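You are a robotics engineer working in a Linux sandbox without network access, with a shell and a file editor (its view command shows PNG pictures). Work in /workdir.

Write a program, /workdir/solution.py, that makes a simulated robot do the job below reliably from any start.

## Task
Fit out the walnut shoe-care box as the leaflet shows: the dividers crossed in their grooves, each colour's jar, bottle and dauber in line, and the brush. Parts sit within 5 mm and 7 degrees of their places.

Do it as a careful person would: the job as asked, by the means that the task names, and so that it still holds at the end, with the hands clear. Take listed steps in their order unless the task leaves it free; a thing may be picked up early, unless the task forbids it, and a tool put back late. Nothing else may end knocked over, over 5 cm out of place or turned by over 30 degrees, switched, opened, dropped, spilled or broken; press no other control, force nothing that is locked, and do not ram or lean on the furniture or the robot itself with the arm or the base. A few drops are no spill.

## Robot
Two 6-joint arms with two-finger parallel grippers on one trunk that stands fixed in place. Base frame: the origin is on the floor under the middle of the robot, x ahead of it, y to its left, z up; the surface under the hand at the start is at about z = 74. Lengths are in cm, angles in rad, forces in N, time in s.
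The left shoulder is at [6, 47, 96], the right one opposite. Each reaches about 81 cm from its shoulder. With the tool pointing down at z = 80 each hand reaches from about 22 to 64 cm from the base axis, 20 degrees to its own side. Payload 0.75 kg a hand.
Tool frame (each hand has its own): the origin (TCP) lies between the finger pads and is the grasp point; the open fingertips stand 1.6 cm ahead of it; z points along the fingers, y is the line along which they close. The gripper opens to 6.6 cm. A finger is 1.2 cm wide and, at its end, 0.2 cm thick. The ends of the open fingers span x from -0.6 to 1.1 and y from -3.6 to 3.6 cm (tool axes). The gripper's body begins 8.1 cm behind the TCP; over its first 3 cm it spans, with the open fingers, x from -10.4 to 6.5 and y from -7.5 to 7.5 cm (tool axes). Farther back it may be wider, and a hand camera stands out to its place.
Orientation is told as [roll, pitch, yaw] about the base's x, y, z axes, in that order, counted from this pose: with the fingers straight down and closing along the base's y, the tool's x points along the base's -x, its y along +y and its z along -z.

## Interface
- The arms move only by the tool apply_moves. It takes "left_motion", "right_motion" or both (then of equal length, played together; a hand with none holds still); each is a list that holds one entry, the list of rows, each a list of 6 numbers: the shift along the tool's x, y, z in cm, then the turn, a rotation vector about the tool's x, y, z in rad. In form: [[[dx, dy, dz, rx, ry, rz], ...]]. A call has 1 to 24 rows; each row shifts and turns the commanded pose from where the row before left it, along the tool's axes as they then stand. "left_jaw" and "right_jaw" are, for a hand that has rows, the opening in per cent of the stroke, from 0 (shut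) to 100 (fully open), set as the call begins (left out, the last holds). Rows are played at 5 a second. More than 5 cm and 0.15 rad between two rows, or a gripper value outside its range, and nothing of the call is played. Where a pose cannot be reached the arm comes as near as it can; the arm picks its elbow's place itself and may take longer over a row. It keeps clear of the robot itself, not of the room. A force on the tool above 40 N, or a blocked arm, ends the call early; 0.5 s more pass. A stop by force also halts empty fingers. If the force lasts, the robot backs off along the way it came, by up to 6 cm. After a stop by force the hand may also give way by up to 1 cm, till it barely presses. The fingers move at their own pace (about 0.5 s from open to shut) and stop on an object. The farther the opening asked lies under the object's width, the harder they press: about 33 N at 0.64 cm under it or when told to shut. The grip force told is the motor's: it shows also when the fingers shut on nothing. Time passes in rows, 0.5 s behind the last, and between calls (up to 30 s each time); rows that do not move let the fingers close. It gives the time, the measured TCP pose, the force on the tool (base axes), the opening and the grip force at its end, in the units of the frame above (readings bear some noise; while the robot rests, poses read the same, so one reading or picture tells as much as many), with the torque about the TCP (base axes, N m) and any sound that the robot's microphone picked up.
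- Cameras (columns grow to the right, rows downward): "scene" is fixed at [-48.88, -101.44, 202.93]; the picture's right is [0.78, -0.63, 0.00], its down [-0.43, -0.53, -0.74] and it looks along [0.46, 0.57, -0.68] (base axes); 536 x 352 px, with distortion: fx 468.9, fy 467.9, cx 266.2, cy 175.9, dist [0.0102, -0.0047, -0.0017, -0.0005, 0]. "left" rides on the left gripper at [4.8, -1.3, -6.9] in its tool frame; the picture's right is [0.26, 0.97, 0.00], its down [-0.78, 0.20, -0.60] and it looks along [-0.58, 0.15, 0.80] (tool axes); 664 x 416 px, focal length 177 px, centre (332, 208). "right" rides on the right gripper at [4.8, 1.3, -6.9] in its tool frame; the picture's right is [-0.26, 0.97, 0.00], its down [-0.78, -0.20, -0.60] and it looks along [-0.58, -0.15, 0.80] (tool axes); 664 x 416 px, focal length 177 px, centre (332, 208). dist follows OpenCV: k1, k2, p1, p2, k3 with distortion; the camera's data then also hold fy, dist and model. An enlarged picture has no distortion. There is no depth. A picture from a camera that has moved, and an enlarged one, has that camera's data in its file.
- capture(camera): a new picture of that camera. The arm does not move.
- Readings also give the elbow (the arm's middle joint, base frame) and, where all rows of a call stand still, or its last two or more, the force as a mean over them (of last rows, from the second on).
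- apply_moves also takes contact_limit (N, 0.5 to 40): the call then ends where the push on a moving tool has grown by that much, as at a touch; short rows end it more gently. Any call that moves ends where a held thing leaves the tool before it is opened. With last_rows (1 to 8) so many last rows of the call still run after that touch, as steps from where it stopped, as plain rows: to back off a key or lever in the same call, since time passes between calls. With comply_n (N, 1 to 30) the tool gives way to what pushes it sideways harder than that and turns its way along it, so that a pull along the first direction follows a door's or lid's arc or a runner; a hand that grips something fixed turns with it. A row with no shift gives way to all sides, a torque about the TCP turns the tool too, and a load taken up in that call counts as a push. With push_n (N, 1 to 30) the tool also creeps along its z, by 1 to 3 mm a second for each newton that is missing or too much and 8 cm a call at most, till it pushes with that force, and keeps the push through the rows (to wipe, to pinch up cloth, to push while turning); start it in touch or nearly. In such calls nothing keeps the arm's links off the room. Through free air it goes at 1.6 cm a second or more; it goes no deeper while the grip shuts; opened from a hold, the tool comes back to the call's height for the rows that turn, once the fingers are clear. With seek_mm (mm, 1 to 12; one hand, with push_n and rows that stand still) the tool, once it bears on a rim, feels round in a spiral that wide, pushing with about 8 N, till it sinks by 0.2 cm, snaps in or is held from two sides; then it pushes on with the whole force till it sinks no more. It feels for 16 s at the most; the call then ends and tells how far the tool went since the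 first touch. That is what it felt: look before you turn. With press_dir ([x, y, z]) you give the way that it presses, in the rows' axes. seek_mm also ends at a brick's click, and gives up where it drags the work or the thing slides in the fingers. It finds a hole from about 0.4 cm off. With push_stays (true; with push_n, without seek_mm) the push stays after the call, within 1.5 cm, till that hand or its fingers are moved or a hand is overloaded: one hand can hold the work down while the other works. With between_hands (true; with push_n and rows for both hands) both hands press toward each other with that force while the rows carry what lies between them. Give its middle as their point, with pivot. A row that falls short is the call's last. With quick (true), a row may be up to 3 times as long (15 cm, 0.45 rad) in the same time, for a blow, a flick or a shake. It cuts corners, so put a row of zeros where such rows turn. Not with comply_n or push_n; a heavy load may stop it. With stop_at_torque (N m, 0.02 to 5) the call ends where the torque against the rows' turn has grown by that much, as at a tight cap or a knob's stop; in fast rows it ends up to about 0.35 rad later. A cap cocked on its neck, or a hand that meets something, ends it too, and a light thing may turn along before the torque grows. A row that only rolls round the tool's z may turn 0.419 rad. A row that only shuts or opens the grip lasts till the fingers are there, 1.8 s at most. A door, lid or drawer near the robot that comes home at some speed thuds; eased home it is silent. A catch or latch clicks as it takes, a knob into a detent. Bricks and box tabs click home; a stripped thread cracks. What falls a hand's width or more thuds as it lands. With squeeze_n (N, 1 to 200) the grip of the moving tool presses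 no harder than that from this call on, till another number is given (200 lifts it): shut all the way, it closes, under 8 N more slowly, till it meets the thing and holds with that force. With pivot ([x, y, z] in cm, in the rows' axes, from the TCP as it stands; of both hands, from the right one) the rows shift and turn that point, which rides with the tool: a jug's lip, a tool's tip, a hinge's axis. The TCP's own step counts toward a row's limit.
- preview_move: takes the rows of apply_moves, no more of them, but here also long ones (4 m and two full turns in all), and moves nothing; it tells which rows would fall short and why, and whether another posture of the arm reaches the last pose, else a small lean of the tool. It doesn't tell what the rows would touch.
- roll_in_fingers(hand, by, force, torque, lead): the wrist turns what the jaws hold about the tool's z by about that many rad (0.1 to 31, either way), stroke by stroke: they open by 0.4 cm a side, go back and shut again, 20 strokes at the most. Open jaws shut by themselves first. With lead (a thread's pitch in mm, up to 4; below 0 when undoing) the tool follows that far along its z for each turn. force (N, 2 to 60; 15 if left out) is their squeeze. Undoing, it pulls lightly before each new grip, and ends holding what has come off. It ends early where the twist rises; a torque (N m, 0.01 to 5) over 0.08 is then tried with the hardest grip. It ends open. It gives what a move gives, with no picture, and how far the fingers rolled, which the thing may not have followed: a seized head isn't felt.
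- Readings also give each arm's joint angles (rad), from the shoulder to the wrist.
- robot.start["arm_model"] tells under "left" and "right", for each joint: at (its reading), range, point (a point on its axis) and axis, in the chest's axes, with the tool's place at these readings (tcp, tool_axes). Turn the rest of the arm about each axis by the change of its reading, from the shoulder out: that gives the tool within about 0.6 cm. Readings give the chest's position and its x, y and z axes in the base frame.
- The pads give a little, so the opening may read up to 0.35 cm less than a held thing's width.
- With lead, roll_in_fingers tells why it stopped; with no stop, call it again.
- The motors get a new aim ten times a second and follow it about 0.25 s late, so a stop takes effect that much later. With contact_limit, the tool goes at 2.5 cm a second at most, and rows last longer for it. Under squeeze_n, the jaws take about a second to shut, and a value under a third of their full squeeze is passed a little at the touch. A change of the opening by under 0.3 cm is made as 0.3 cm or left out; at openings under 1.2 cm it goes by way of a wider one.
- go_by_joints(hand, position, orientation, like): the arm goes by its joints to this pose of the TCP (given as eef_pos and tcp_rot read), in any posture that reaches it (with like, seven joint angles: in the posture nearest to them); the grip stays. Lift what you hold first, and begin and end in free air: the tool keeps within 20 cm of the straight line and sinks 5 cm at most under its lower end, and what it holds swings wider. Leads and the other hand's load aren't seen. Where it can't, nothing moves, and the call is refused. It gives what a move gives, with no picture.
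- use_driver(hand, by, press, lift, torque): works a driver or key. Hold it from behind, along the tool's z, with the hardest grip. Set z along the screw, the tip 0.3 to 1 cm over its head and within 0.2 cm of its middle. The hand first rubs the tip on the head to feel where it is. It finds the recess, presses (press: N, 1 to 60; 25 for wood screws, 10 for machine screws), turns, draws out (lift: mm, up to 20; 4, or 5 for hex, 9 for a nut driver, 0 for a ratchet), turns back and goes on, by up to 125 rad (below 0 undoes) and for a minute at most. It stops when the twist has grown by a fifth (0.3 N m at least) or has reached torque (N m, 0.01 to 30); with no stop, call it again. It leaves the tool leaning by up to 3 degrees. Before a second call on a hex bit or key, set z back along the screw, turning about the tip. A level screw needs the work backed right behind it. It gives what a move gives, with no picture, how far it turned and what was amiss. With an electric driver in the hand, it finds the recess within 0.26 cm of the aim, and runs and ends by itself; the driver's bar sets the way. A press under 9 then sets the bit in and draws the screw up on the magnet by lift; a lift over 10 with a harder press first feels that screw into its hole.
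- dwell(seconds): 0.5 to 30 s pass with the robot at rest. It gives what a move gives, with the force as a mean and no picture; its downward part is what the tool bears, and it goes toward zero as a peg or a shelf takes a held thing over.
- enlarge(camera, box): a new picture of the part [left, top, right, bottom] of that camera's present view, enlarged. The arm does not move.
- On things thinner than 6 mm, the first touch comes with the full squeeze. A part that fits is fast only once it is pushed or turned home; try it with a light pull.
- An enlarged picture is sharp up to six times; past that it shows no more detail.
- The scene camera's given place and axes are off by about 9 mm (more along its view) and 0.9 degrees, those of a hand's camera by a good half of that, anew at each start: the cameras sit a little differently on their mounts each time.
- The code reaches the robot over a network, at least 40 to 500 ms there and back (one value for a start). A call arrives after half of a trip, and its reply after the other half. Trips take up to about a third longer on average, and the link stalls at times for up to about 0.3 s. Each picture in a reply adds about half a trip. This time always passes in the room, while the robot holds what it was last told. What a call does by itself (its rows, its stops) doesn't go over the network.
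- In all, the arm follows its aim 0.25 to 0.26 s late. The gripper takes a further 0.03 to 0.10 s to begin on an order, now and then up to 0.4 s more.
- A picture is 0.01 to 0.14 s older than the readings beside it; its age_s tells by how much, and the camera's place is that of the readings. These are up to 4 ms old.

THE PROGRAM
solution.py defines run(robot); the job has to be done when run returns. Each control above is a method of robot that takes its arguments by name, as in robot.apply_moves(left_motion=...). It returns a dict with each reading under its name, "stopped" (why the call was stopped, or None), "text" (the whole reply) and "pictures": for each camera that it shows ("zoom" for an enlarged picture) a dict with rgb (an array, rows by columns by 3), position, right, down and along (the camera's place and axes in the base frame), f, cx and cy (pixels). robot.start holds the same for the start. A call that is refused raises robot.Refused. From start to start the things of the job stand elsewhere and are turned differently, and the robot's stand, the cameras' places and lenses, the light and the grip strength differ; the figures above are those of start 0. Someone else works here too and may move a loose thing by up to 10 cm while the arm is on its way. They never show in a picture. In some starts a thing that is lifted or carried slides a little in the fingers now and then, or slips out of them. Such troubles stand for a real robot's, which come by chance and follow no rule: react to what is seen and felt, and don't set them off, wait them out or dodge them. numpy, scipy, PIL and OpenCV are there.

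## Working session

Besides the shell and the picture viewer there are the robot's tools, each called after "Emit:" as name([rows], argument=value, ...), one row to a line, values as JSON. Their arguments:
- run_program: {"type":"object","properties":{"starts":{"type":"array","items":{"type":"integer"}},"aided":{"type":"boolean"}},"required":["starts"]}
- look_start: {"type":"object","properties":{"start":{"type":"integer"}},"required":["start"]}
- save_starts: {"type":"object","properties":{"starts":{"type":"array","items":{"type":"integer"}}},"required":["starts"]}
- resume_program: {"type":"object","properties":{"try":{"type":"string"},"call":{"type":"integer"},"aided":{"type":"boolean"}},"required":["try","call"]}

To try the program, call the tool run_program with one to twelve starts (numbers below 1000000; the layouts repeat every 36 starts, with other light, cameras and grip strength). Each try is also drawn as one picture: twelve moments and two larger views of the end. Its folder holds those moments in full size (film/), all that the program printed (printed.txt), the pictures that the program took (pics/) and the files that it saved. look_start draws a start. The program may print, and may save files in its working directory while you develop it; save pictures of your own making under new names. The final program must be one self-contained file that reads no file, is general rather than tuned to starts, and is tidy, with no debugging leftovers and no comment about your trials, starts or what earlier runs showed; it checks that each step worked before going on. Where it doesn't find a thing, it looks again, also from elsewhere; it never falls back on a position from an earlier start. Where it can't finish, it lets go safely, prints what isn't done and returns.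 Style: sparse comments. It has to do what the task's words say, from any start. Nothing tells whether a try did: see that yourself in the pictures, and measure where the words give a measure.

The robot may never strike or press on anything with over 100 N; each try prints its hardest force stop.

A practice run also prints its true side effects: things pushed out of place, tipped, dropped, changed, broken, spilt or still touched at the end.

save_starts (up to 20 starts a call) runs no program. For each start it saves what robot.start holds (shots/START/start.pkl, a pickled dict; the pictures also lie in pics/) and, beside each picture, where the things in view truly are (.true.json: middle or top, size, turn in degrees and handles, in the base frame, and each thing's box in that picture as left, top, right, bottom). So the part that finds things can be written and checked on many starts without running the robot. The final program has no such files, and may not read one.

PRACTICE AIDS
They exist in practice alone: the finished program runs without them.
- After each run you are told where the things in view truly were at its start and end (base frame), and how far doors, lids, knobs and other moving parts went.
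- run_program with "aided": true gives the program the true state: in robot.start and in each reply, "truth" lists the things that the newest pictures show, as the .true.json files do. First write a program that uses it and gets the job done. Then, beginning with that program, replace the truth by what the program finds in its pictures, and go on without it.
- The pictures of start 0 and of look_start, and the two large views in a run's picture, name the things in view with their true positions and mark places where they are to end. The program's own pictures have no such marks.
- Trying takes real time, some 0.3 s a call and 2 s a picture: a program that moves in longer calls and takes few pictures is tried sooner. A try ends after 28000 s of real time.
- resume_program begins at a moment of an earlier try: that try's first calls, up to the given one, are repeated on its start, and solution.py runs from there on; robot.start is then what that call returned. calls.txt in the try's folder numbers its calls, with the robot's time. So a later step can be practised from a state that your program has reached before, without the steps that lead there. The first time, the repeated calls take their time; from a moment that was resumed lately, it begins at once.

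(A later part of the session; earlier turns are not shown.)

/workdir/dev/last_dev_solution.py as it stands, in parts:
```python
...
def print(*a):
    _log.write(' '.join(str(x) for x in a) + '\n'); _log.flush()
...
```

Emit:
run_program(starts=[2062,2200,2201,2202,2203,2204,2205,2206,2207,2208,2209,2210], aided=true)

```text
start 2062: the program ran to its end; ended at 1033 s after 399 calls; force stops 0; side effects: none; picture: runs/042_start2062/film.png
truly, at the start (base frame, cm): walnut shoe-care box middle [52.7, -11.5, 76.2], turned -90.0 degrees; long divider middle [39.1, -15.8, 76.5], turned -82.0 degrees; short divider middle [39.2, -33.8, 76.5], turned 16.0 degrees; short divider middle [40.4, -37.9, 76.5], turned 16.0 degrees; short divider middle [41.6, -41.9, 76.5], turned 16.0 degrees; black polish jar middle [66.1, -20.2, 76.6], turned 80.0 degrees; black tint bottle middle [44.8, 14.5, 78.2], turned -58.0 degrees; black dauber middle [65.8, -44.2, 79.8], turned -90.0 degrees; brown polish jar middle [36.6, 9.8, 76.6], turned 14.0 degrees; brown tint bottle middle [64.8, 2.0, 78.2], turned 97.0 degrees; brown dauber middle [57.4, -44.3, 79.8], turned -90.0 degrees; red polish jar middle [67.4, -12.4, 76.6], turned -92.0 degrees; red tint bottle middle [37.8, 27.4, 78.2], turned 169.0 degrees; red dauber middle [53.2, -44.3, 79.8], turned -90.0 degrees; blue polish jar middle [71.3, 20.4, 76.6], turned -64.0 degrees; blue tint bottle middle [53.2, 13.6, 78.2], turned 41.0 degrees
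truly, at the end (base frame, cm): walnut shoe-care box middle [52.6, -11.6, 76.2], turned -90.0 degrees; long divider middle [51.5, -8.8, 76.7], turned -90.0 degrees; short divider middle [39.2, -33.8, 76.5], turned 16.0 degrees; short divider middle [51.6, -8.8, 76.7], turned -1.0 degrees; short divider middle [51.5, -14.6, 76.7], turned -1.0 degrees; black polish jar middle [66.1, -20.2, 76.6], turned 80.0 degrees; black tint bottle middle [44.8, 14.5, 78.2], turned -58.0 degrees; black dauber middle [65.8, -44.2, 79.8], turned -90.0 degrees; brown polish jar middle [36.6, 9.8, 76.6], turned 14.0 degrees; brown tint bottle middle [64.8, 2.0, 78.2], turned 97.0 degrees; brown dauber middle [57.4, -44.3, 79.8], turned -90.0 degrees; red polish jar middle [67.4, -12.4, 76.6], turned -92.0 degrees; red tint bottle middle [37.8, 27.4, 78.2], turned 169.0 degrees; red dauber middle [53.2, -44.3, 79.8], turned -90.0 degrees; blue polish jar middle [71.3, 20.4, 76.6], turned -64.0 degrees; blue tint bottle middle [53.2, 13.6, 78.2], turned 41.0 degrees

start 2200: the program ran to its end; ended at 886 s after 459 calls; force stops 0; side effects: none; picture: runs/042_start2200/film.png
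truly, at the start (base frame, cm): walnut shoe-care box middle [44.2, -5.4, 76.2], turned -90.0 degrees; long divider middle [26.7, -4.9, 76.5], turned -97.0 degrees; short divider middle [28.0, -23.7, 76.5], turned -3.0 degrees; short divider middle [27.8, -27.9, 76.5], turned -3.0 degrees; short divider middle [27.6, -32.0, 76.5], turned -3.0 degrees; black polish jar middle [56.7, 4.5, 76.6], turned 119.0 degrees; black tint bottle middle [47.4, 23.8, 78.2], turned 92.0 degrees; black dauber middle [53.3, -26.9, 79.8], turned -88.0 degrees; brown polish jar middle [25.6, 18.1, 76.6], turned -12.0 degrees; brown tint bottle middle [47.2, 14.7, 78.2], turned -76.0 degrees; brown dauber middle [44.9, -27.3, 79.8], turned -88.0 degrees; red polish jar middle [55.0, 15.4, 76.6], turned -33.0 degrees; red tint bottle middle [30.2, 30.4, 78.2], turned -2.0 degrees; red dauber middle [40.7, -27.4, 79.8], turned -88.0 degrees; blue polish jar middle [36.6, 16.2, 76.6], turned -62.0 degrees; blue tint bottle middle [56.2, 24.4, 78.2], turned -21.0 degrees
truly, at the end (base frame, cm): walnut shoe-care box middle [44.1, -5.4, 76.2], turned -90.0 degrees; long divider middle [43.1, -2.7, 76.7], turned -90.0 degrees; short divider middle [43.0, -8.5, 76.7], turned 0.0 degrees; short divider middle [43.0, -2.7, 76.7], turned -180.0 degrees; short divider middle [43.0, 3.1, 76.7], turned -180.0 degrees; black polish jar middle [40.3, 5.9, 77.6], turned -151.0 degrees; black tint bottle middle [46.1, 5.9, 79.2], turned 78.0 degrees; black dauber middle [50.4, 6.1, 80.2], turned -147.0 degrees; brown polish jar middle [40.2, 0.1, 77.6], turned 63.0 degrees; brown tint bottle middle [46.1, 0.1, 79.2], turned -46.0 degrees; brown dauber middle [50.3, 0.3, 80.2], turned 48.0 degrees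; red polish jar middle [40.2, -5.7, 77.6], turned -107.0 degrees; red tint bottle middle [46.1, -5.7, 79.2], turned 89.0 degrees; red dauber middle [50.3, -5.5, 80.2], turned -103.0 degrees; blue polish jar middle [40.1, -11.5, 77.6], turned 29.0 degrees; blue tint bottle middle [46.0, -11.6, 79.2], turned 24.0 degrees

start 2201: the program ran to its end; ended at 1186 s after 585 calls; force stops 0; side effects: none; picture: runs/042_start2201/film.png
truly, at the start (base frame, cm): walnut shoe-care box middle [48.3, -8.7, 76.2], turned 96.0 degrees; long divider middle [26.7, -7.3, 76.5], turned -89.0 degrees; short divider middle [29.5, -30.2, 76.5], turned -13.0 degrees; short divider middle [28.5, -34.2, 76.5], turned -13.0 degrees; short divider middle [27.6, -38.3, 76.5], turned -13.0 degrees; black polish jar middle [38.7, 15.4, 76.6], turned -133.0 degrees; black tint bottle middle [39.6, 23.9, 78.2], turned 46.0 degrees; black dauber middle [55.6, -40.0, 79.8], turned -92.0 degrees; brown polish jar middle [34.5, 5.8, 76.6], turned -83.0 degrees; brown tint bottle middle [47.5, 25.9, 78.2], turned -108.0 degrees; brown dauber middle [47.2, -39.8, 79.8], turned -92.0 degrees; red polish jar middle [58.6, 11.7, 76.6], turned -100.0 degrees; red tint bottle middle [56.7, 29.4, 78.2], turned 78.0 degrees; red dauber middle [43.0, -39.7, 79.8], turned -92.0 degrees; blue polish jar middle [58.4, 21.9, 76.6], turned 171.0 degrees; blue tint bottle middle [26.5, 25.6, 78.2], turned 40.0 degrees
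truly, at the end (base frame, cm): walnut shoe-care box middle [48.2, -8.8, 76.2], turned 95.0 degrees; long divider middle [49.6, -11.4, 76.7], turned -85.0 degrees; short divider middle [50.1, -17.2, 76.7], turned 5.0 degrees; short divider middle [49.6, -11.4, 76.7], turned -175.0 degrees; short divider middle [49.0, -5.6, 76.7], turned -175.0 degrees; black polish jar middle [53.4, -19.7, 77.6], turned 112.0 degrees; black tint bottle middle [47.2, -20.3, 79.2], turned -10.0 degrees; black dauber middle [43.0, -20.7, 80.2], turned -72.0 degrees; brown polish jar middle [52.6, -14.0, 77.6], turned -93.0 degrees; brown tint bottle middle [47.2, -14.6, 79.2], turned 122.0 degrees; brown dauber middle [42.5, -14.9, 80.2], turned -56.0 degrees; red polish jar middle [52.1, -8.1, 77.6], turned -170.0 degrees; red tint bottle middle [46.5, -8.7, 79.2], turned -37.0 degrees; red dauber middle [42.0, -9.1, 80.2], turned -57.0 degrees; blue polish jar middle [51.7, -2.5, 77.6], turned 115.0 degrees; blue tint bottle middle [45.9, -3.2, 79.2], turned 122.0 degrees

start 2202: the program ran to its end; ended at 1059 s after 517 calls; force stops 0; side effects: none; picture: runs/042_start2202/film.png
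truly, at the start (base frame, cm): walnut shoe-care box middle [52.4, 1.3, 76.2], turned -89.0 degrees; long divider middle [36.6, -0.2, 76.5], turned -105.0 degrees; short divider middle [39.0, -18.4, 76.5], turned -5.0 degrees; short divider middle [38.7, -22.6, 76.5], turned -5.0 degrees; short divider middle [38.3, -26.8, 76.5], turned -5.0 degrees; black polish jar middle [55.9, 23.3, 76.6], turned -120.0 degrees; black tint bottle middle [45.4, 34.1, 78.2], turned -127.0 degrees; black dauber middle [63.0, -28.7, 79.8], turned -100.0 degrees; brown polish jar middle [35.2, 25.6, 76.6], turned -97.0 degrees; brown tint bottle middle [67.1, 11.8, 78.2], turned -172.0 degrees; brown dauber middle [54.8, -27.3, 79.8], turned -100.0 degrees; red polish jar middle [65.1, 34.8, 76.6], turned 49.0 degrees; red tint bottle middle [64.0, 22.9, 78.2], turned -175.0 degrees; red dauber middle [50.6, -26.6, 79.8], turned -100.0 degrees; blue polish jar middle [47.3, 23.3, 76.6], turned -53.0 degrees; blue tint bottle middle [67.6, -7.9, 78.2], turned -101.0 degrees
truly, at the end (base frame, cm): walnut shoe-care box middle [52.4, 1.3, 76.2], turned -89.0 degrees; long divider middle [51.3, 4.1, 76.7], turned -89.0 degrees; short divider middle [51.3, -1.8, 76.7], turned -179.0 degrees; short divider middle [51.3, 4.1, 76.7], turned 1.0 degrees; short divider middle [51.2, 9.8, 76.7], turned -179.0 degrees; black polish jar middle [48.3, 12.6, 77.6], turned -131.0 degrees; black tint bottle middle [54.0, 12.8, 79.2], turned -111.0 degrees; black dauber middle [58.5, 12.8, 80.2], turned 172.0 degrees; brown polish jar middle [48.4, 6.9, 77.6], turned -35.0 degrees; brown tint bottle middle [54.3, 6.8, 79.2], turned 144.0 degrees; brown dauber middle [58.6, 7.1, 80.2], turned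 -53.0 degrees; red polish jar middle [48.6, 1.1, 77.6], turned 35.0 degrees; red tint bottle middle [54.4, 1.1, 79.2], turned -174.0 degrees; red dauber middle [58.6, 1.3, 80.2], turned 6.0 degrees; blue polish jar middle [48.6, -4.5, 77.6], turned 39.0 degrees; blue tint bottle middle [54.6, -4.5, 79.2], turned -55.0 degrees

start 2203: the program ran to its end; ended at 875 s after 458 calls; force stops 0; side effects: none; picture: runs/042_start2203/film.png
truly, at the start (base frame, cm): walnut shoe-care box middle [49.5, -2.4, 76.2], turned -87.0 degrees; long divider middle [33.4, -6.3, 76.5], turned -102.0 degrees; short divider middle [38.9, -23.7, 76.5], turned -21.0 degrees; short divider middle [37.4, -27.7, 76.5], turned -21.0 degrees; short divider middle [35.9, -31.6, 76.5], turned -21.0 degrees; black polish jar middle [52.4, 20.3, 76.6], turned -84.0 degrees; black tint bottle middle [41.1, 30.1, 78.2], turned 111.0 degrees; black dauber middle [61.1, -35.0, 79.8], turned -88.0 degrees; brown polish jar middle [30.8, 13.5, 76.6], turned -79.0 degrees; brown tint bottle middle [51.5, 30.2, 78.2], turned 159.0 degrees; brown dauber middle [52.7, -35.3, 79.8], turned -88.0 degrees; red polish jar middle [62.9, -5.3, 76.6], turned 168.0 degrees; red tint bottle middle [62.6, 20.5, 78.2], turned 61.0 degrees; red dauber middle [48.5, -35.5, 79.8], turned -88.0 degrees; blue polish jar middle [44.8, 18.3, 76.6], turned -48.0 degrees; blue tint bottle middle [32.1, 25.1, 78.2], turned 96.0 degrees
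truly, at the end (base frame, cm): walnut shoe-care box middle [49.5, -2.4, 76.2], turned -87.0 degrees; long divider middle [48.3, 0.3, 76.7], turned -87.0 degrees; short divider middle [48.5, -5.5, 76.7], turned 3.0 degrees; short divider middle [48.2, 0.3, 76.7], turned 3.0 degrees; short divider middle [48.0, 6.1, 76.7], turned 3.0 degrees; black polish jar middle [45.0, 8.7, 77.6], turned -96.0 degrees; black tint bottle middle [50.8, 9.1, 79.2], turned 54.0 degrees; black dauber middle [55.1, 9.4, 80.2], turned -142.0 degrees; brown polish jar middle [45.5, 2.8, 77.6], turned -122.0 degrees; brown tint bottle middle [51.0, 3.5, 79.2], turned 101.0 degrees; brown dauber middle [55.4, 3.7, 80.2], turned 38.0 degrees; red polish jar middle [45.5, -2.6, 77.6], turned -115.0 degrees; red tint bottle middle [51.3, -2.5, 79.2], turned 19.0 degrees; red dauber middle [55.6, -2.1, 80.2], turned 51.0 degrees; blue polish jar middle [46.0, -8.8, 77.6], turned 180.0 degrees; blue tint bottle middle [51.7, -8.4, 79.2], turned -51.0 degrees

start 2204: the program ran to its end; ended at 1134 s after 524 calls; force stops 0; side effects: none; picture: runs/042_start2204/film.png
truly, at the start (base frame, cm): walnut shoe-care box middle [48.4, 1.7, 76.2], turned -108.0 degrees; long divider middle [30.1, -2.1, 76.5], turned -73.0 degrees; short divider middle [32.9, -19.2, 76.5], turned 3.0 degrees; short divider middle [33.1, -23.4, 76.5], turned 3.0 degrees; short divider middle [33.3, -27.6, 76.5], turned 3.0 degrees; black polish jar middle [45.5, 26.2, 76.6], turned 83.0 degrees; black tint bottle middle [37.6, 32.5, 78.2], turned 92.0 degrees; black dauber middle [58.3, -26.5, 79.8], turned -80.0 degrees; brown polish jar middle [25.2, 18.4, 76.6], turned -113.0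 degrees; brown tint bottle middle [67.9, 29.0, 78.2], turned -145.0 degrees; brown dauber middle [50.0, -27.9, 79.8], turned -80.0 degrees; red polish jar middle [56.9, 23.1, 76.6], turned -7.0 degrees; red tint bottle middle [37.7, 24.5, 78.2], turned -75.0 degrees; red dauber middle [45.8, -28.6, 79.8], turned -80.0 degrees; blue polish jar middle [26.2, 38.8, 76.6], turned 63.0 degrees; blue tint bottle middle [46.1, 35.5, 78.2], turned -168.0 degrees
truly, at the end (base frame, cm): walnut shoe-care box middle [48.5, 1.8, 76.2], turned -109.0 degrees; long divider middle [48.3, 4.7, 76.7], turned -109.0 degrees; short divider middle [46.5, -0.7, 76.7], turned 161.0 degrees; short divider middle [50.2, 10.2, 76.7], turned 161.0 degrees; short divider middle [48.3, 4.8, 76.7], turned 161.0 degrees; black polish jar middle [48.5, 13.8, 77.6], turned 64.0 degrees; black tint bottle middle [53.7, 12.1, 79.2], turned 29.0 degrees; black dauber middle [58.0, 10.7, 80.2], turned -8.0 degrees; brown polish jar middle [46.7, 8.2, 77.6], turned -163.0 degrees; brown tint bottle middle [52.1, 6.4, 79.2], turned -149.0 degrees; brown dauber middle [56.3, 5.2, 80.2], turned 19.0 degrees; red polish jar middle [44.7, 2.8, 77.6], turned -26.0 degrees; red tint bottle middle [50.2, 1.0, 79.2], turned 161.0 degrees; red dauber middle [54.3, -0.4, 80.2], turned -175.0 degrees; blue polish jar middle [43.0, -2.7, 77.6], turned -105.0 degrees; blue tint bottle middle [48.3, -4.4, 79.2], turned 51.0 degrees

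start 2205: the program ran to its end; ended at 915 s after 475 calls; force stops 0; side effects: none; picture: runs/042_start2205/film.png
truly, at the start (base frame, cm): walnut shoe-care box middle [40.5, -13.6, 76.2], turned -90.0 degrees; long divider middle [27.3, -15.9, 76.5], turned -88.0 degrees; short divider middle [31.2, -33.6, 76.5], turned -2.0 degrees; short divider middle [31.1, -37.8, 76.5], turned -2.0 degrees; short divider middle [31.0, -42.0, 76.5], turned -2.0 degrees; black polish jar middle [51.5, 11.8, 76.6], turned -26.0 degrees; black tint bottle middle [30.9, 9.4, 78.2], turned -177.0 degrees; black dauber middle [53.2, -40.8, 79.8], turned -86.0 degrees; brown polish jar middle [43.9, 8.9, 76.6], turned 167.0 degrees; brown tint bottle middle [55.2, 4.4, 78.2], turned 80.0 degrees; brown dauber middle [44.9, -41.4, 79.8], turned -86.0 degrees; red polish jar middle [62.5, 20.5, 76.6], turned -49.0 degrees; red tint bottle middle [25.1, 20.9, 78.2], turned 14.0 degrees; red dauber middle [40.7, -41.7, 79.8], turned -86.0 degrees; blue polish jar middle [55.0, -3.9, 76.6], turned -162.0 degrees; blue tint bottle middle [39.4, 17.7, 78.2], turned 36.0 degrees
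truly, at the end (base frame, cm): walnut shoe-care box middle [40.5, -13.6, 76.2], turned -90.0 degrees; long divider middle [39.4, -10.9, 76.7], turned -90.0 degrees; short divider middle [39.4, -16.6, 76.7], turned 0.0 degrees; short divider middle [39.4, -10.8, 76.7], turned 0.0 degrees; short divider middle [39.4, -5.1, 76.7], turned 0.0 degrees; black polish jar middle [36.6, -2.2, 77.6], turned -40.0 degrees; black tint bottle middle [42.2, -2.2, 79.2], turned 154.0 degrees; black dauber middle [46.6, -2.1, 80.2], turned -40.0 degrees; brown polish jar middle [36.6, -8.2, 77.6], turned -163.0 degrees; brown tint bottle middle [42.3, -8.0, 79.2], turned 80.0 degrees; brown dauber middle [46.6, -7.9, 80.2], turned -55.0 degrees; red polish jar middle [36.7, -14.0, 77.6], turned -124.0 degrees; red tint bottle middle [42.4, -13.8, 79.2], turned 134.0 degrees; red dauber middle [46.6, -13.7, 80.2], turned -55.0 degrees; blue polish jar middle [36.6, -19.6, 77.6], turned -102.0 degrees; blue tint bottle middle [42.3, -19.4, 79.2], turned 111.0 degrees

start 2206: the program ran to its end; ended at 968 s after 557 calls; force stops 0; side effects: none; picture: runs/042_start2206/film.png
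truly, at the start (base frame, cm): walnut shoe-care box middle [52.7, -11.5, 76.2], turned -90.0 degrees; long divider middle [39.1, -15.8, 76.5], turned -82.0 degrees; short divider middle [39.2, -33.8, 76.5], turned 16.0 degrees; short divider middle [40.4, -37.9, 76.5], turned 16.0 degrees; short divider middle [41.6, -41.9, 76.5], turned 16.0 degrees; black polish jar middle [66.1, -20.2, 76.6], turned 80.0 degrees; black tint bottle middle [44.8, 14.5, 78.2], turned -58.0 degrees; black dauber middle [65.8, -44.2, 79.8], turned -90.0 degrees; brown polish jar middle [36.6, 9.8, 76.6], turned 14.0 degrees; brown tint bottle middle [64.8, 2.0, 78.2], turned 97.0 degrees; brown dauber middle [57.4, -44.3, 79.8], turned -90.0 degrees; red polish jar middle [67.4, -12.4, 76.6], turned -92.0 degrees; red tint bottle middle [37.8, 27.4, 78.2], turned 169.0 degrees; red dauber middle [53.2, -44.3, 79.8], turned -90.0 degrees; blue polish jar middle [71.3, 20.4, 76.6], turned -64.0 degrees; blue tint bottle middle [53.2, 13.6, 78.2], turned 41.0 degrees
truly, at the end (base frame, cm): walnut shoe-care box middle [52.7, -11.6, 76.2], turned -90.0 degrees; long divider middle [51.6, -8.9, 76.7], turned -90.0 degrees; short divider middle [51.6, -8.9, 76.7], turned 0.0 degrees; short divider middle [51.7, -3.0, 76.7], turned -180.0 degrees; short divider middle [51.6, -14.7, 76.7], turned 0.0 degrees; black polish jar middle [48.8, -0.1, 77.6], turned 139.0 degrees; black tint bottle middle [54.4, -0.3, 79.2], turned 33.0 degrees; black dauber middle [59.0, -0.1, 80.2], turned -135.0 degrees; brown polish jar middle [49.0, -5.7, 77.6], turned 15.0 degrees; brown tint bottle middle [54.6, -6.2, 79.2], turned 112.0 degrees; brown dauber middle [58.9, -6.0, 80.2], turned -134.0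 degrees; red polish jar middle [48.9, -11.8, 77.6], turned -2.0 degrees; red tint bottle middle [54.6, -11.7, 79.2], turned 110.0 degrees; red dauber middle [58.9, -11.7, 80.2], turned -105.0 degrees; blue polish jar middle [48.8, -17.5, 77.6], turned 162.0 degrees; blue tint bottle middle [54.6, -17.5, 79.2], turned 57.0 degrees

start 2207: the program ran to its end; ended at 1018 s after 563 calls; force stops 0; side effects: none; picture: runs/042_start2207/film.png
truly, at the start (base frame, cm): walnut shoe-care box middle [47.1, 5.4, 76.2], turned -92.0 degrees; long divider middle [31.2, 3.3, 76.5], turned -98.0 degrees; short divider middle [35.6, -16.8, 76.5], turned 2.0 degrees; short divider middle [35.7, -21.0, 76.5], turned 2.0 degrees; short divider middle [35.8, -25.2, 76.5], turned 2.0 degrees; black polish jar middle [59.4, 32.0, 76.6], turned -62.0 degrees; black tint bottle middle [35.1, 35.9, 78.2], turned 72.0 degrees; black dauber middle [59.6, -23.4, 79.8], turned -94.0 degrees; brown polish jar middle [32.5, 47.0, 76.6], turned -132.0 degrees; brown tint bottle middle [59.7, 42.6, 78.2], turned 159.0 degrees; brown dauber middle [51.2, -22.8, 79.8], turned -94.0 degrees; red polish jar middle [62.6, 1.1, 76.6], turned -69.0 degrees; red tint bottle middle [31.5, 27.0, 78.2], turned -136.0 degrees; red dauber middle [47.0, -22.5, 79.8], turned -94.0 degrees; blue polish jar middle [49.9, 27.8, 76.6], turned -75.0 degrees; blue tint bottle middle [48.4, 38.2, 78.2], turned 134.0 degrees
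truly, at the end (base frame, cm): walnut shoe-care box middle [47.1, 5.3, 76.2], turned -92.0 degrees; long divider middle [46.2, 8.1, 76.7], turned -92.0 degrees; short divider middle [45.9, 2.4, 76.7], turned 178.0 degrees; short divider middle [46.1, 8.1, 76.7], turned 178.0 degrees; short divider middle [46.4, 13.9, 76.7], turned 178.0 degrees; black polish jar middle [43.6, 16.8, 77.6], turned -94.0 degrees; black tint bottle middle [49.3, 16.9, 79.2], turned 54.0 degrees; black dauber middle [53.7, 16.5, 80.2], turned 8.0 degrees; brown polish jar middle [43.3, 11.1, 77.6], turned -179.0 degrees; brown tint bottle middle [49.3, 10.9, 79.2], turned 111.0 degrees; brown dauber middle [53.5, 10.8, 80.2], turned -37.0 degrees; red polish jar middle [43.3, 5.4, 77.6], turned 4.0 degrees; red tint bottle middle [49.0, 5.0, 79.2], turned 147.0 degrees; red dauber middle [53.3, 5.0, 80.2], turned 28.0 degrees; blue polish jar middle [43.2, -0.8, 77.6], turned -137.0 degrees; blue tint bottle middle [48.9, -0.6, 79.2], turned 41.0 degrees

start 2208: the program ran to its end; ended at 918 s after 510 calls; force stops 0; side effects: none; picture: runs/042_start2208/film.png
truly, at the start (base frame, cm): walnut shoe-care box middle [42.9, -3.7, 76.2], turned -86.0 degrees; long divider middle [27.1, -4.4, 76.5], turned -105.0 degrees; short divider middle [35.8, -26.6, 76.5], turned -35.0 degrees; short divider middle [33.4, -30.0, 76.5], turned -35.0 degrees; short divider middle [30.9, -33.5, 76.5], turned -35.0 degrees; black polish jar middle [44.0, 22.6, 76.6], turned -99.0 degrees; black tint bottle middle [34.0, 29.9, 78.2], turned 93.0 degrees; black dauber middle [59.0, -31.4, 79.8], turned -81.0 degrees; brown polish jar middle [26.1, 13.6, 76.6],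 turned 104.0 degrees; brown tint bottle middle [58.9, 30.1, 78.2], turned 69.0 degrees; brown dauber middle [50.7, -32.8, 79.8], turned -81.0 degrees; red polish jar middle [57.6, 11.8, 76.6], turned 143.0 degrees; red tint bottle middle [25.7, 29.0, 78.2], turned -122.0 degrees; red dauber middle [46.5, -33.4, 79.8], turned -81.0 degrees; blue polish jar middle [33.8, 19.4, 76.6], turned -76.0 degrees; blue tint bottle middle [51.3, 25.6, 78.2], turned -78.0 degrees
truly, at the end (base frame, cm): walnut shoe-care box middle [42.9, -3.7, 76.2], turned -86.0 degrees; long divider middle [41.6, -1.1, 76.7], turned -86.0 degrees; short divider middle [42.1, -6.8, 76.7], turned 4.0 degrees; short divider middle [41.6, -1.1, 76.7], turned 4.0 degrees; short divider middle [41.2, 4.7, 76.7], turned 4.0 degrees; black polish jar middle [38.2, 7.3, 77.6], turned -124.0 degrees; black tint bottle middle [44.0, 7.9, 79.2], turned 127.0 degrees; black dauber middle [48.4, 8.1, 80.2], turned -107.0 degrees; brown polish jar middle [38.7, 1.5, 77.6], turned 63.0 degrees; brown tint bottle middle [44.5, 2.1, 79.2], turned 28.0 degrees; brown dauber middle [48.8, 2.4, 80.2], turned 42.0 degrees; red polish jar middle [39.2, -4.3, 77.6], turned 117.0 degrees; red tint bottle middle [44.9, -3.8, 79.2], turned -28.0 degrees; red dauber middle [49.1, -3.5, 80.2], turned 0.0 degrees; blue polish jar middle [39.5, -10.0, 77.6], turned 34.0 degrees; blue tint bottle middle [45.4, -9.8, 79.2], turned -13.0 degrees

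start 2209: the program ran to its end; ended at 1291 s after 601 calls; force stops 0; side effects: none; picture: runs/042_start2209/film.png
truly, at the start (base frame, cm): walnut shoe-care box middle [46.2, 9.8, 76.2], turned -91.0 degrees; long divider middle [31.0, 10.3, 76.5], turned -86.0 degrees; short divider middle [36.8, -16.6, 76.5], turned -10.0 degrees; short divider middle [36.1, -20.7, 76.5], turned -10.0 degrees; short divider middle [35.3, -24.9, 76.5], turned -10.0 degrees; black polish jar middle [64.8, 17.7, 76.6], turned -153.0 degrees; black tint bottle middle [40.9, 39.5, 78.2], turned 76.0 degrees; black dauber middle [59.2, -25.1, 79.8], turned -94.0 degrees; brown polish jar middle [30.5, 27.5, 76.6], turned -85.0 degrees; brown tint bottle middle [61.5, 47.1, 78.2], turned 114.0 degrees; brown dauber middle [50.8, -24.4, 79.8], turned -94.0 degrees; red polish jar middle [61.7, 9.6, 76.6], turned -57.0 degrees; red tint bottle middle [30.8, 35.5, 78.2], turned 53.0 degrees; red dauber middle [46.6, -24.1, 79.8], turned -94.0 degrees; blue polish jar middle [63.6, 25.5, 76.6], turned 66.0 degrees; blue tint bottle middle [49.5, 33.5, 78.2], turned -115.0 degrees
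truly, at the end (base frame, cm): walnut shoe-care box middle [46.3, 9.8, 76.2], turned -91.0 degrees; long divider middle [45.2, 12.6, 76.7], turned -91.0 degrees; short divider middle [45.2, 12.6, 76.7], turned 179.0 degrees; short divider middle [45.4, 18.4, 76.7], turned 179.0 degrees; short divider middle [45.1, 6.8, 76.7], turned 179.0 degrees; black polish jar middle [42.7, 21.4, 77.6], turned -80.0 degrees; black tint bottle middle [48.2, 21.2, 79.2], turned 60.0 degrees; black dauber middle [52.8, 21.2, 80.2], turned -81.0 degrees; brown polish jar middle [42.5, 15.5, 77.6], turned -90.0 degrees; brown tint bottle middle [48.2, 15.5, 79.2], turned 83.0 degrees; brown dauber middle [52.5, 15.4, 80.2], turned -5.0 degrees; red polish jar middle [42.5, 9.8, 77.6], turned 17.0 degrees; red tint bottle middle [48.0, 9.5, 79.2], turned -23.0 degrees; red dauber middle [52.4, 9.6, 80.2], turned 40.0 degrees; blue polish jar middle [42.3, 3.8, 77.6], turned 35.0 degrees; blue tint bottle middle [48.0, 3.7, 79.2], turned -176.0 degrees

start 2210: the program ran to its end; ended at 1053 s after 476 calls; force stops 0; side effects: none; picture: runs/042_start2210/film.png
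truly, at the start (base frame, cm): walnut shoe-care box middle [42.2, -8.4, 76.2], turned 91.0 degrees; long divider middle [28.7, -5.6, 76.5], turned -88.0 degrees; short divider middle [28.6, -29.7, 76.5], turned 5.0 degrees; short divider middle [29.0, -33.9, 76.5], turned 5.0 degrees; short divider middle [29.3, -38.1, 76.5], turned 5.0 degrees; black polish jar middle [47.3, 11.7, 76.6], turned -103.0 degrees; black tint bottle middle [45.8, 20.2, 78.2], turned -97.0 degrees; black dauber middle [59.5, -40.1, 79.8], turned -98.0 degrees; brown polish jar middle [27.0, 10.8, 76.6], turned -174.0 degrees; brown tint bottle middle [53.4, 20.5, 78.2], turned -31.0 degrees; brown dauber middle [51.2, -39.0, 79.8], turned -98.0 degrees; red polish jar middle [56.1, -17.5, 76.6], turned 23.0 degrees; red tint bottle middle [27.0, 22.7, 78.2], turned 155.0 degrees; red dauber middle [47.0, -38.4, 79.8], turned -98.0 degrees; blue polish jar middle [34.9, 15.1, 76.6], turned -52.0 degrees; blue tint bottle middle [54.7, 5.1, 78.2], turned 70.0 degrees
truly, at the end (base frame, cm): walnut shoe-care box middle [42.1, -8.4, 76.2], turned 91.0 degrees; long divider middle [43.3, -11.1, 76.7], turned -89.0 degrees; short divider middle [43.4, -16.9, 76.7], turned 1.0 degrees; short divider middle [43.3, -11.1, 76.7], turned 1.0 degrees; short divider middle [43.2, -5.4, 76.7], turned -178.0 degrees; black polish jar middle [46.5, -19.6, 77.6], turned 123.0 degrees; black tint bottle middle [40.6, -19.7, 79.2], turned -141.0 degrees; black dauber middle [36.3, -20.0, 80.2], turned -67.0 degrees; brown polish jar middle [46.2, -13.9, 77.6], turned 158.0 degrees; brown tint bottle middle [40.4, -14.2, 79.2], turned 16.0 degrees; brown dauber middle [36.0, -14.2, 80.2], turned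 -52.0 degrees; red polish jar middle [46.2, -8.2, 77.6], turned 39.0 degrees; red tint bottle middle [40.5, -8.4, 79.2], turned -99.0 degrees; red dauber middle [35.9, -8.3, 80.2], turned -67.0 degrees; blue polish jar middle [46.1, -2.5, 77.6], turned 9.0 degrees; blue tint bottle middle [40.4, -2.7, 79.2], turned 41.0 degrees
```

```bash
cd /workdir && python3 dev/judge.py '042_*' | grep -v "find " | cut -c1-220; cat runs/042_start2062/log.txt | grep -v "box fit" | grep -v "\[call" | cut -c1-150 | tail -n +18 | grep -v "work \|hover\|down \|held \|lifted\|opening 0" | head -90
```

```text
== 042_start2062 | Not in place: short divider, black jar, brown jar, red jar, blue jar, black bottle, brown bottle, re
    179 MISHAP the short divider isn't where it was opening 6.58 [ 36.1 -34.4  82.8]
    worst [(44.23, 'blue polish jar', 0), (44.6, 'black dauber', 0)] max tilt 0 13
== 042_start2200 | The box is fitted out.
    worst [(13.61, 'buffing brush', 0), (15.8, 'blue dauber', 0)] max tilt 0 15
== 042_start2201 | The box is fitted out.
    261 MISHAP the fingers missed the blue bottle opening 0.0 [25.9 25.3 82.3]
    264 MISHAP the blue bottle isn't where it was opening 6.59 [25.9 25.3 86.9]
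    worst [(0.27, 'black polish jar', 0), (0.3, 'brown tint bottle', 0)] max tilt 0 14
== 042_start2202 | The box is fitted out.
    worst [(0.27, 'brown tint bottle', 0), (0.32, 'blue tint bottle', 0)] max tilt 0 13
== 042_start2203 | The box is fitted out.
    worst [(0.31, 'blue polish jar', 0), (0.38, 'brown polish jar', 0)] max tilt 0 13
== 042_start2204 | The box is fitted out.
    worst [(0.29, 'brown polish jar', 0), (21.52, 'blue dauber', 0)] max tilt 0 14
== 042_start2205 | The box is fitted out.
    worst [(0.27, 'brown polish jar', 0), (0.32, 'red polish jar', 0)] max tilt 0 13
== 042_start2206 | The box is fitted out.
    worst [(0.27, 'brown tint bottle', 0), (0.39, 'brown polish jar', 0)] max tilt 0 13
== 042_start2207 | The box is fitted out.
    352 MISHAP the red dauber can't be put down as it is held opening 2.03 [ 46.4 -21.   88.5]
    worst [(0.24, 'red polish jar', 0), (0.43, 'blue polish jar', 0)] max tilt 0 13
== 042_start2208 | The box is fitted out.
    worst [(0.33, 'red polish jar', 0), (0.41, 'blue tint bottle', 0)] max tilt 0 13
== 042_start2209 | The box is fitted out.
    worst [(0.22, 'red polish jar', 0), (22.05, 'buffing brush', 0)] max tilt 0 15
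== 042_start2210 | The box is fitted out.
    worst [(0.3, 'blue tint bottle', 0), (32.09, 'buffing brush', 0)] max tilt 0 15
   find long divider 1 1.72 0 [ 38.49 -15.64  76.47   0.     0.     1.  ]
   find short divider 1 -0.04 0 [ 35.6  -13.12  76.52   0.     0.     1.  ]
   find short divider 1 0.95 0 [ 38.65 -33.69  76.58   0.     0.     1.  ]
   find short divider 1 1.06 0 [ 38.64 -33.76  76.45   0.     0.     1.  ]
   find short divider 1 0.54 0 [51.49  4.19 76.45  0.    0.    1.  ]
   find short divider 1 -0.15 0 [ 30.58 -23.05  76.51   0.     0.     1.  ]
   find short divider 1 0.6 0 [60.08 -6.7  76.47  0.    0.    1.  ]
   find short divider 1 0.6 0 [60.08 -6.7  76.47  0.    0.    1.  ]
   find short divider 1 0.55 0 [62.7 -1.  76.5  0.   0.   1. ]
   find short divider 1 0.83 0 [ 41.01 -41.71  76.49   0.     0.     1.  ]
   find short divider 1 -0.16 0 [ 30.57 -23.91  76.53   0.     0.     1.  ]
   find short divider 1 -0.16 0 [ 30.57 -23.91  76.53   0.     0.     1.  ]
   find short divider 1 0.57 0 [62.29 -1.21 76.47  0.    0.    1.  ]
   find short divider 1 0.3 0 [ 61.38 -34.52  76.44   0.     0.     1.  ]
   find short divider 1 0.32 0 [ 61.62 -34.5   76.46   0.     0.     1.  ]
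   find short divider 1 0.94 0 [ 40.99 -41.68  76.58   0.     0.     1.  ]
  pick long divider right score 0.41 off [-0.06  0.05  0.05  0.    0.   -0.  ] lean 16 cost 0.7  
  placed long divider 0.63 [-0.031 -0.061  0.014  0.002  0.     0.001]
   find short divider 1 1.18 0 [ 41.   -41.74  76.52   0.     0.     1.  ]
   find short divider 1 1.06 0 [ 39.86 -37.65  76.52   0.     0.     1.  ]
   find short divider 1 1.07 0 [ 39.87 -37.65  76.51   0.     0.     1.  ]
  inspect long divider 0.64 [0.045 0.003]
  pick short divider right score 0.22 off [ 0.06  0.21 -0.02  0.    0.    0.  ] lean 0 cost 0.4  
MISHAP the short divider isn't where it was opening 6.58 [ 36.1 -34.4  82.8]
   find short divider 28 1.01 0 [ 38.61 -33.65  76.57   0.     0.     1.  ]
   find short divider 28 1.04 0 [ 38.63 -33.63  76.57   0.     0.     1.  ]
   find short divider 28 1.14 0 [ 48.68 -11.43  80.31   0.07  -0.1    0.99]
   find short divider 28 0.96 0 [ 49.9  -13.61  78.1    0.12   0.06   0.99]
   find short divider 28 0.57 0 [ 31.5  -53.55  75.89   0.     0.     1.  ]
   find short divider 28 0.98 0 [ 39.47 -33.39  76.55   0.     0.     1.  ]
  pick short divider right score 0.32 off [0.02 0.11 0.02 0.   0.   0.  ] lean 0 cost 0.4  
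  placed short divider 0.71 [ 0.091 -0.01  -0.122 -0.    -0.01  -0.001]
   find short divider 28 1.03 0 [ 38.57 -33.66  76.56   0.     0.     1.  ]
   find short divider 28 1.03 0 [ 38.59 -33.64  76.56   0.     0.     1.  ]
   find short divider 28 1.02 0 [ 48.74 -11.08  80.33   0.08  -0.09   0.99]
   find short divider 28 1.03 0 [ 49.09 -14.94  79.6    0.02  -0.1    1.  ]
   find short divider 28 0.69 0 [ 32.56 -58.02  76.21  -0.     0.59   0.81]
   find short divider 28 1.03 0 [ 38.6  -33.64  76.58   0.     0.     1.  ]
  pick short divider right score 0.24 off [-0.08  0.04  0.    0.    0.   -0.01] lean 8 cost 0.9  
  placed short divider 0.4 [ 0.038  0.022 -0.002  0.     0.007 -0.009]
   find short divider 28 0.93 0 [ 38.6  -33.62  76.54   0.     0.     1.  ]
   find short divider 28 0.96 0 [ 38.61 -33.61  76.55   0.     0.     1.  ]
   find short divider 28 1.04 0 [ 48.73 -12.63  80.31  -0.19  -0.14   0.97]
   find short divider 28 0.92 0 [ 19.33 -22.27  75.72   0.     0.     1.  ]
   find short divider 28 -0.12 0 [ 49.33 -28.06  74.13   0.    -1.    -0.03]
   find short divider 28 0.96 0 [ 38.61 -33.6   76.54   0.     0.     1.  ]
   find short divider 28 0.95 0 [ 38.58 -33.64  76.54   0.     0.     1.  ]
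   find short divider 28 0.97 0 [ 38.6  -33.62  76.55   0.     0.     1.  ]
   find short divider 28 1.33 0 [48.95 -9.2  81.19 -0.14 -0.51  0.85]
Not in place: short divider, black jar, brown jar, red jar, blue jar, black bottle, brown bottle, red bottle, blue bottle, black dauber, brown dauber,
```

```bash
cd /workdir && grep -h "  pick " runs/0[234]*/log.txt | awk '{k=$2" "$3; if ($2=="brush") k="brush"; for(i=1;i<=NF;i++) if($i=="score") print k, $(i+1)}' | sed 's/^\(black\|brown\|red\|blue\) //' > /tmp/sc.txt; python3 - <<'E'
import collections,numpy as np
D=collections.defaultdict(list)
for l in open('/tmp/sc.txt'):
    *k,s=l.split(); D[' '.join(k)].append(float(s))
for k,v in D.items():
    v=np.sort(v); print(k,len(v),'pct',np.percentile(v,[10,50]).round(2),'low:',v[v<0.38])
E
cd dev; python3 pics.py 042_start2062 $(grep -B2 "pick short divider right score 0.22" ../runs/042_start2062/log.txt | grep -o "picture [0-9]*" | tail -1 | cut -d' ' -f2) s=2
```

```text
long divider 113 pct [0.46 0.63] low: [0.09 0.24 0.31]
short divider 401 pct [0.35 0.59] low: [0.14 0.16 0.21 0.22 0.24 0.25 0.28 0.29 0.29 0.29 0.29 0.3  0.31 0.31
 0.31 0.31 0.32 0.32 0.32 0.32 0.32 0.32 0.32 0.32 0.33 0.33 0.33 0.33
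 0.33 0.33 0.33 0.33 0.33 0.33 0.33 0.33 0.33 0.34 0.34 0.34 0.35 0.35
 0.35 0.35 0.35 0.35 0.35 0.35 0.36 0.36 0.36 0.36 0.36 0.36 0.37 0.37
 0.37 0.37 0.37]
jar 349 pct [0.37 0.44] low: [0.   0.   0.   0.01 0.01 0.02 0.03 0.03 0.05 0.25 0.32 0.33 0.33 0.34
 0.34 0.35 0.35 0.35 0.35 0.35 0.36 0.36 0.36 0.36 0.36 0.36 0.37 0.37
 0.37 0.37 0.37 0.37 0.37 0.37 0.37 0.37 0.37 0.37 0.37 0.37 0.37 0.37
 0.37]
bottle 350 pct [0.46 0.54] low: [0.   0.01 0.01 0.05 0.07 0.23 0.3  0.35 0.37]
dauber 358 pct [0.49 0.59] low: [0.11 0.14 0.2  0.28 0.33 0.36 0.36 0.37]
brush 101 pct [0.51 0.66] low: [0.28]
```

View /workdir/view/a.png

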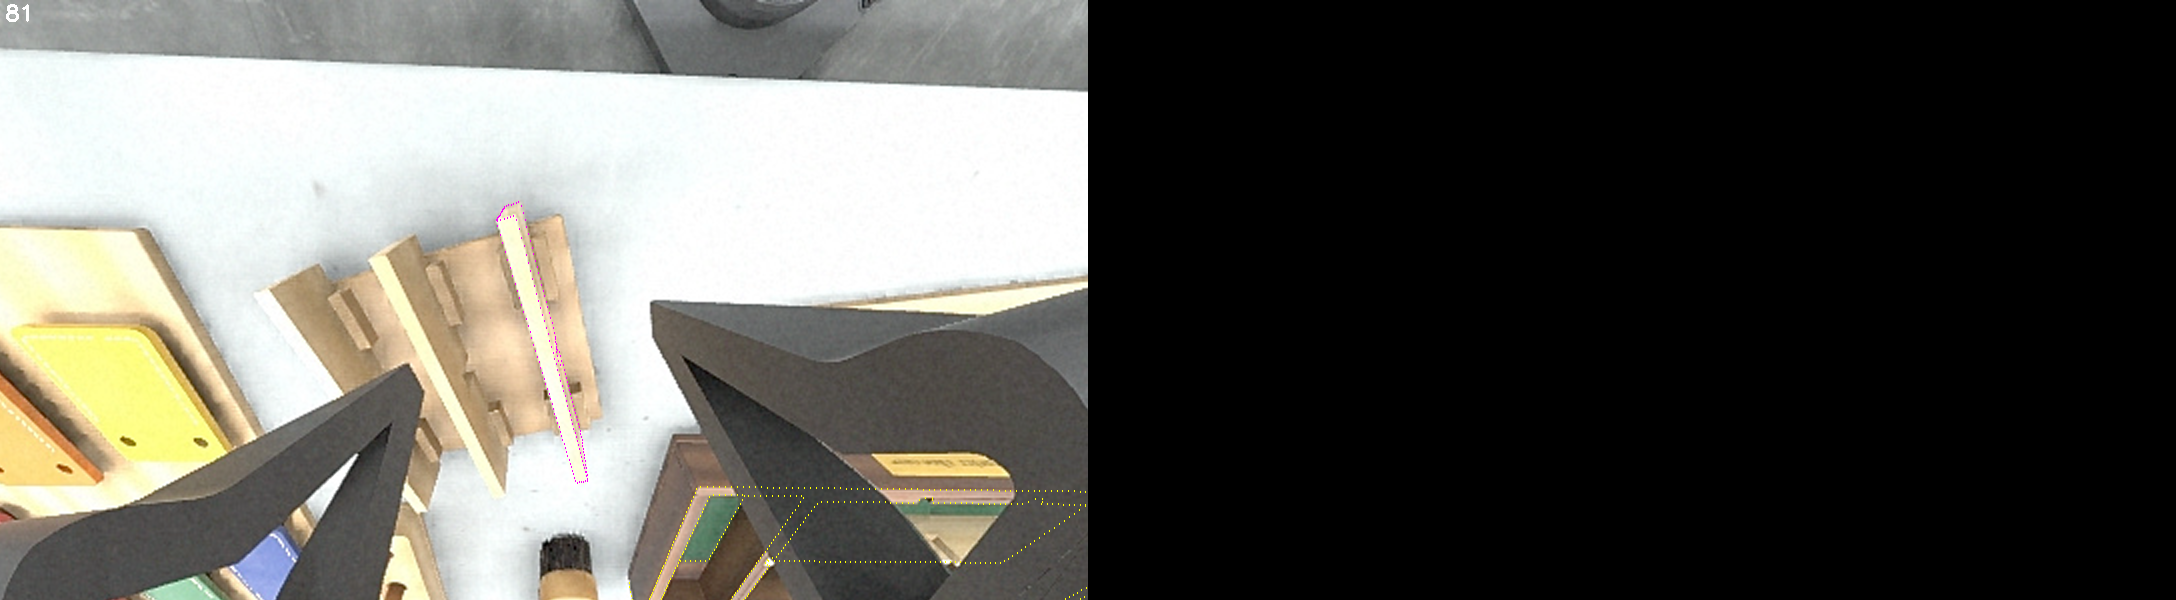

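```bash
cd /workdir && grep -n -A3 "pick long divider .* score 0.\(24\|09\|31\)" runs/0[234]*/log.txt | cut -c1-200 | head -20; grep -n -B6 -A3 "pick short divider .* score 0.14" runs/0[234]*/log.txt | grep -v "call\|box fit" | cut -c1-200; sed -n 250,275p runs/042_start2201/log.txt | cut -c1-170;  sed -n 340,375p runs/042_start2207/log.txt | cut -c1-170
```

```text
runs/023_start7/log.txt:264:  pick long divider right score 0.31 off [-0.03  0.09 -0.04  0.    0.    0.  ] lean 16 cost 1.2  
runs/023_start7/log.txt-265-   down [-0.282  0.316 -2.211  0.003 -0.001  0.005]
runs/023_start7/log.txt-266-   opening 0.0 [ 0.606 -0.442 -1.393  0.009 -0.027 -0.007]
runs/023_start7/log.txt-267-MISHAP the fingers missed the long divider opening 0.0 [ 54.6 -21.5  79.1]
--
runs/023_start7/log.txt:270:  pick long divider right score 0.24 off [ 0.24  0.06  0.02  0.    0.   -0.  ] lean 32 cost 2.2  
runs/023_start7/log.txt-271-MISHAP the long divider isn't where it was opening 6.57 [ 59.6 -18.7  81.5]
runs/023_start7/log.txt-272-   [call 355 picture 65]
runs/023_start7/log.txt-273-   box fit 0.51 581 [ 0.097 -0.985 -0.436 -0.018 -0.003  0.002]
--
runs/026_start30/log.txt:91:  pick long divider right score 0.09 off [-0.04  0.21 -0.12 -0.01  0.   -0.03] lean 0 cost 15.0  spare
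runs/026_start30/log.txt-92-MISHAP the long divider isn't where it was opening 6.6 [ 31.2 -13.2  79.5]
runs/026_start30/log.txt-93-   [call 127 picture 32]
runs/026_start30/log.txt-94-   box fit 0.75 0.73 824 [ 0.072 -0.095 -0.008 -0.001 -0.     0.001]
runs/026_start33/log.txt-131-   work 2.3 -0.3 left -0.01 [ 0.131  0.05   0.01   0.007 -0.003 -0.001]
runs/026_start33/log.txt-134-  placed short divider 0.73 [ 0.03  -0.002  0.058 -0.     0.005 -0.004]
runs/026_start33/log.txt:137:  pick short divider right score 0.14 off [-0.12  0.12 -0.    0.    0.    0.  ] lean 32 cost 2.3  
runs/026_start33/log.txt-138-MISHAP the short divider isn't where it was opening 6.56 [ 26.7 -24.   82.5]
   [call 338 picture 75]
   held [0.49, 0.49] 91 [-0.009 -0.009 -0.089 -0.001 -0.004  0.   ]
   box fit 0.68 0.62 288 [-0.014  0.007  0.038 -0.002  0.003 -0.   ]
   down [-0.022 -0.029  0.014 -0.003  0.001  0.003]
   [call 345 picture 76]
   box fit 0.68 0.6 318 [-0.003  0.025  0.037 -0.002  0.004  0.   ]
  placed red bottle 0.65 [-0.013  0.224  0.074  0.009  0.005  0.   ]
   [call 347 picture 77]
  pick blue bottle left score 0.52 off [-0.01 -0.08 -0.11  0.    0.    0.  ] lean 24 cost 0.7  
   down [-0.091 -0.025 -0.12   0.002  0.005  0.001]
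   opening 0.0 [-0.02  -0.01  -0.068  0.002 -0.002  0.   ]
MISHAP the fingers missed the blue bottle opening 0.0 [25.9 25.3 82.3]
   [call 356 picture 78]
  pick blue bottle left score 0.0 off [-0.    0.02  0.    0.    0.    0.  ] lean 24 cost 0.8  
MISHAP the blue bottle isn't where it was opening 6.59 [25.9 25.3 86.9]
   [call 358 picture 79]
   box fit 0.59 0.42 325 [-0.067 -0.039 -0.048 -0.     0.002 -0.002]
   [call 361 picture 80]
   box fit 0.7 0.65 367 [-0.03  -0.187  0.219 -0.006 -0.    -0.003]
   [call 365 picture 81]
   find blue bottle 13 1.81 0 [24.09 17.94 78.24  0.    0.    1.  ]
   [call 368 picture 82]
   box fit 0.62 0.61 272 [ 0.016 -0.089  0.146 -0.004 -0.001 -0.002]
  pick blue bottle left score 0.58 off [-0.05 -0.08 -0.11  0.    0.    0.  ] lean 24 cost 0.8  
   down [ 0.092 -0.017 -0.076 -0.003 -0.005  0.002]
   opening 2.16 [ 0.072 -0.017 -0.086 -0.004 -0.004 -0.   ]
   work 2.8 2.3 left 2.0 [ 0.179  0.109 -2.004  0.015 -0.    -0.004]
   work 2.3 -0.3 left 0.01 [-0.058 -0.005 -0.005 -0.004  0.002  0.001]
   [call 442 picture 99]
   box fit 0.57 0.57 218 [-0.071 -0.036 -0.003 -0.    -0.     0.005]
  placed brown dauber 0.62 [-0.068 -0.138 -0.102 -0.015  0.008 -0.   ]
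   [call 445 picture 100]
   box fit 0.69 0.71 186 [-0.024  0.017 -0.059  0.002 -0.001  0.003]
  pick red dauber right score 0.66 off [ 0.23  0.87 -0.05  0.    0.    0.  ] lean -40 cost 2.1  
   down [-0.019  0.006 -0.013 -0.003 -0.002 -0.001]
   opening 2.03 [-0.019  0.006 -0.003 -0.003 -0.002 -0.001]
   [call 452 picture 101]
   lifted [0.47, 0.66] 25 [ 1.648 -0.001  1.21   0.     0.204  0.   ]
MISHAP the red dauber can't be put down as it is held opening 2.03 [ 46.4 -21.   88.5]
   [call 461 picture 102]
   box fit 0.62 0.59 243 [ 0.001  0.014  0.019  0.001 -0.001 -0.003]
   [call 462 picture 103]
   held [0.65, 0.62] 19 [-0.01  -0.004  0.004  0.    -0.001  0.   ]
   box fit 0.58 0.57 382 [-0.095  0.03   0.042  0.005  0.001  0.002]
   watched [0.52, 0.52] 73 [-0.246  0.    -0.251  0.    -0.036  0.   ]
   hover [-0.03  -0.029 -0.549 -0.001 -0.001 -0.   ]
   work 3.7 2.8 left 3.26 [-0.1   -0.162 -3.259 -0.007  0.005 -0.   ]
   [call 470 picture 104]
   box fit 0.62 0.6 242 [-0.004  0.019  0.029  0.001 -0.001 -0.005]
   [call 471 picture 105]
   held [0.61, 0.64] 18 [-0.05   0.004  0.038 -0.    -0.002  0.   ]
   box fit 0.58 0.58 384 [-0.044  0.003  0.041  0.004 -0.     0.004]
   watched [0.56, 0.56] 72 [-0.166  0.    -0.155 -0.    -0.023  0.   ]
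   hover [ 0.014 -0.067 -0.181  0.008 -0.002  0.006]
   work 3.7 2.8 left 3.24 [-0.162 -0.137 -3.228 -0.009  0.007  0.002]
   [call 477 picture 106]
   box fit 0.62 0.59 245 [ 0.034  0.015  0.014  0.001 -0.001 -0.003]
   [call 478 picture 107]
   held [0.68, 0.67] 16 [-0.027  0.002  0.027 -0.    -0.001  0.   ]
   box fit 0.57 0.56 386 [-0.046  0.014  0.02   0.003 -0.     0.003]
   watched [0.57, 0.57] 72 [-0.26   0.    -0.231  0.    -0.038  0.   ]
   hover [ 0.04  -0.009  0.036  0.005  0.006  0.   ]
```

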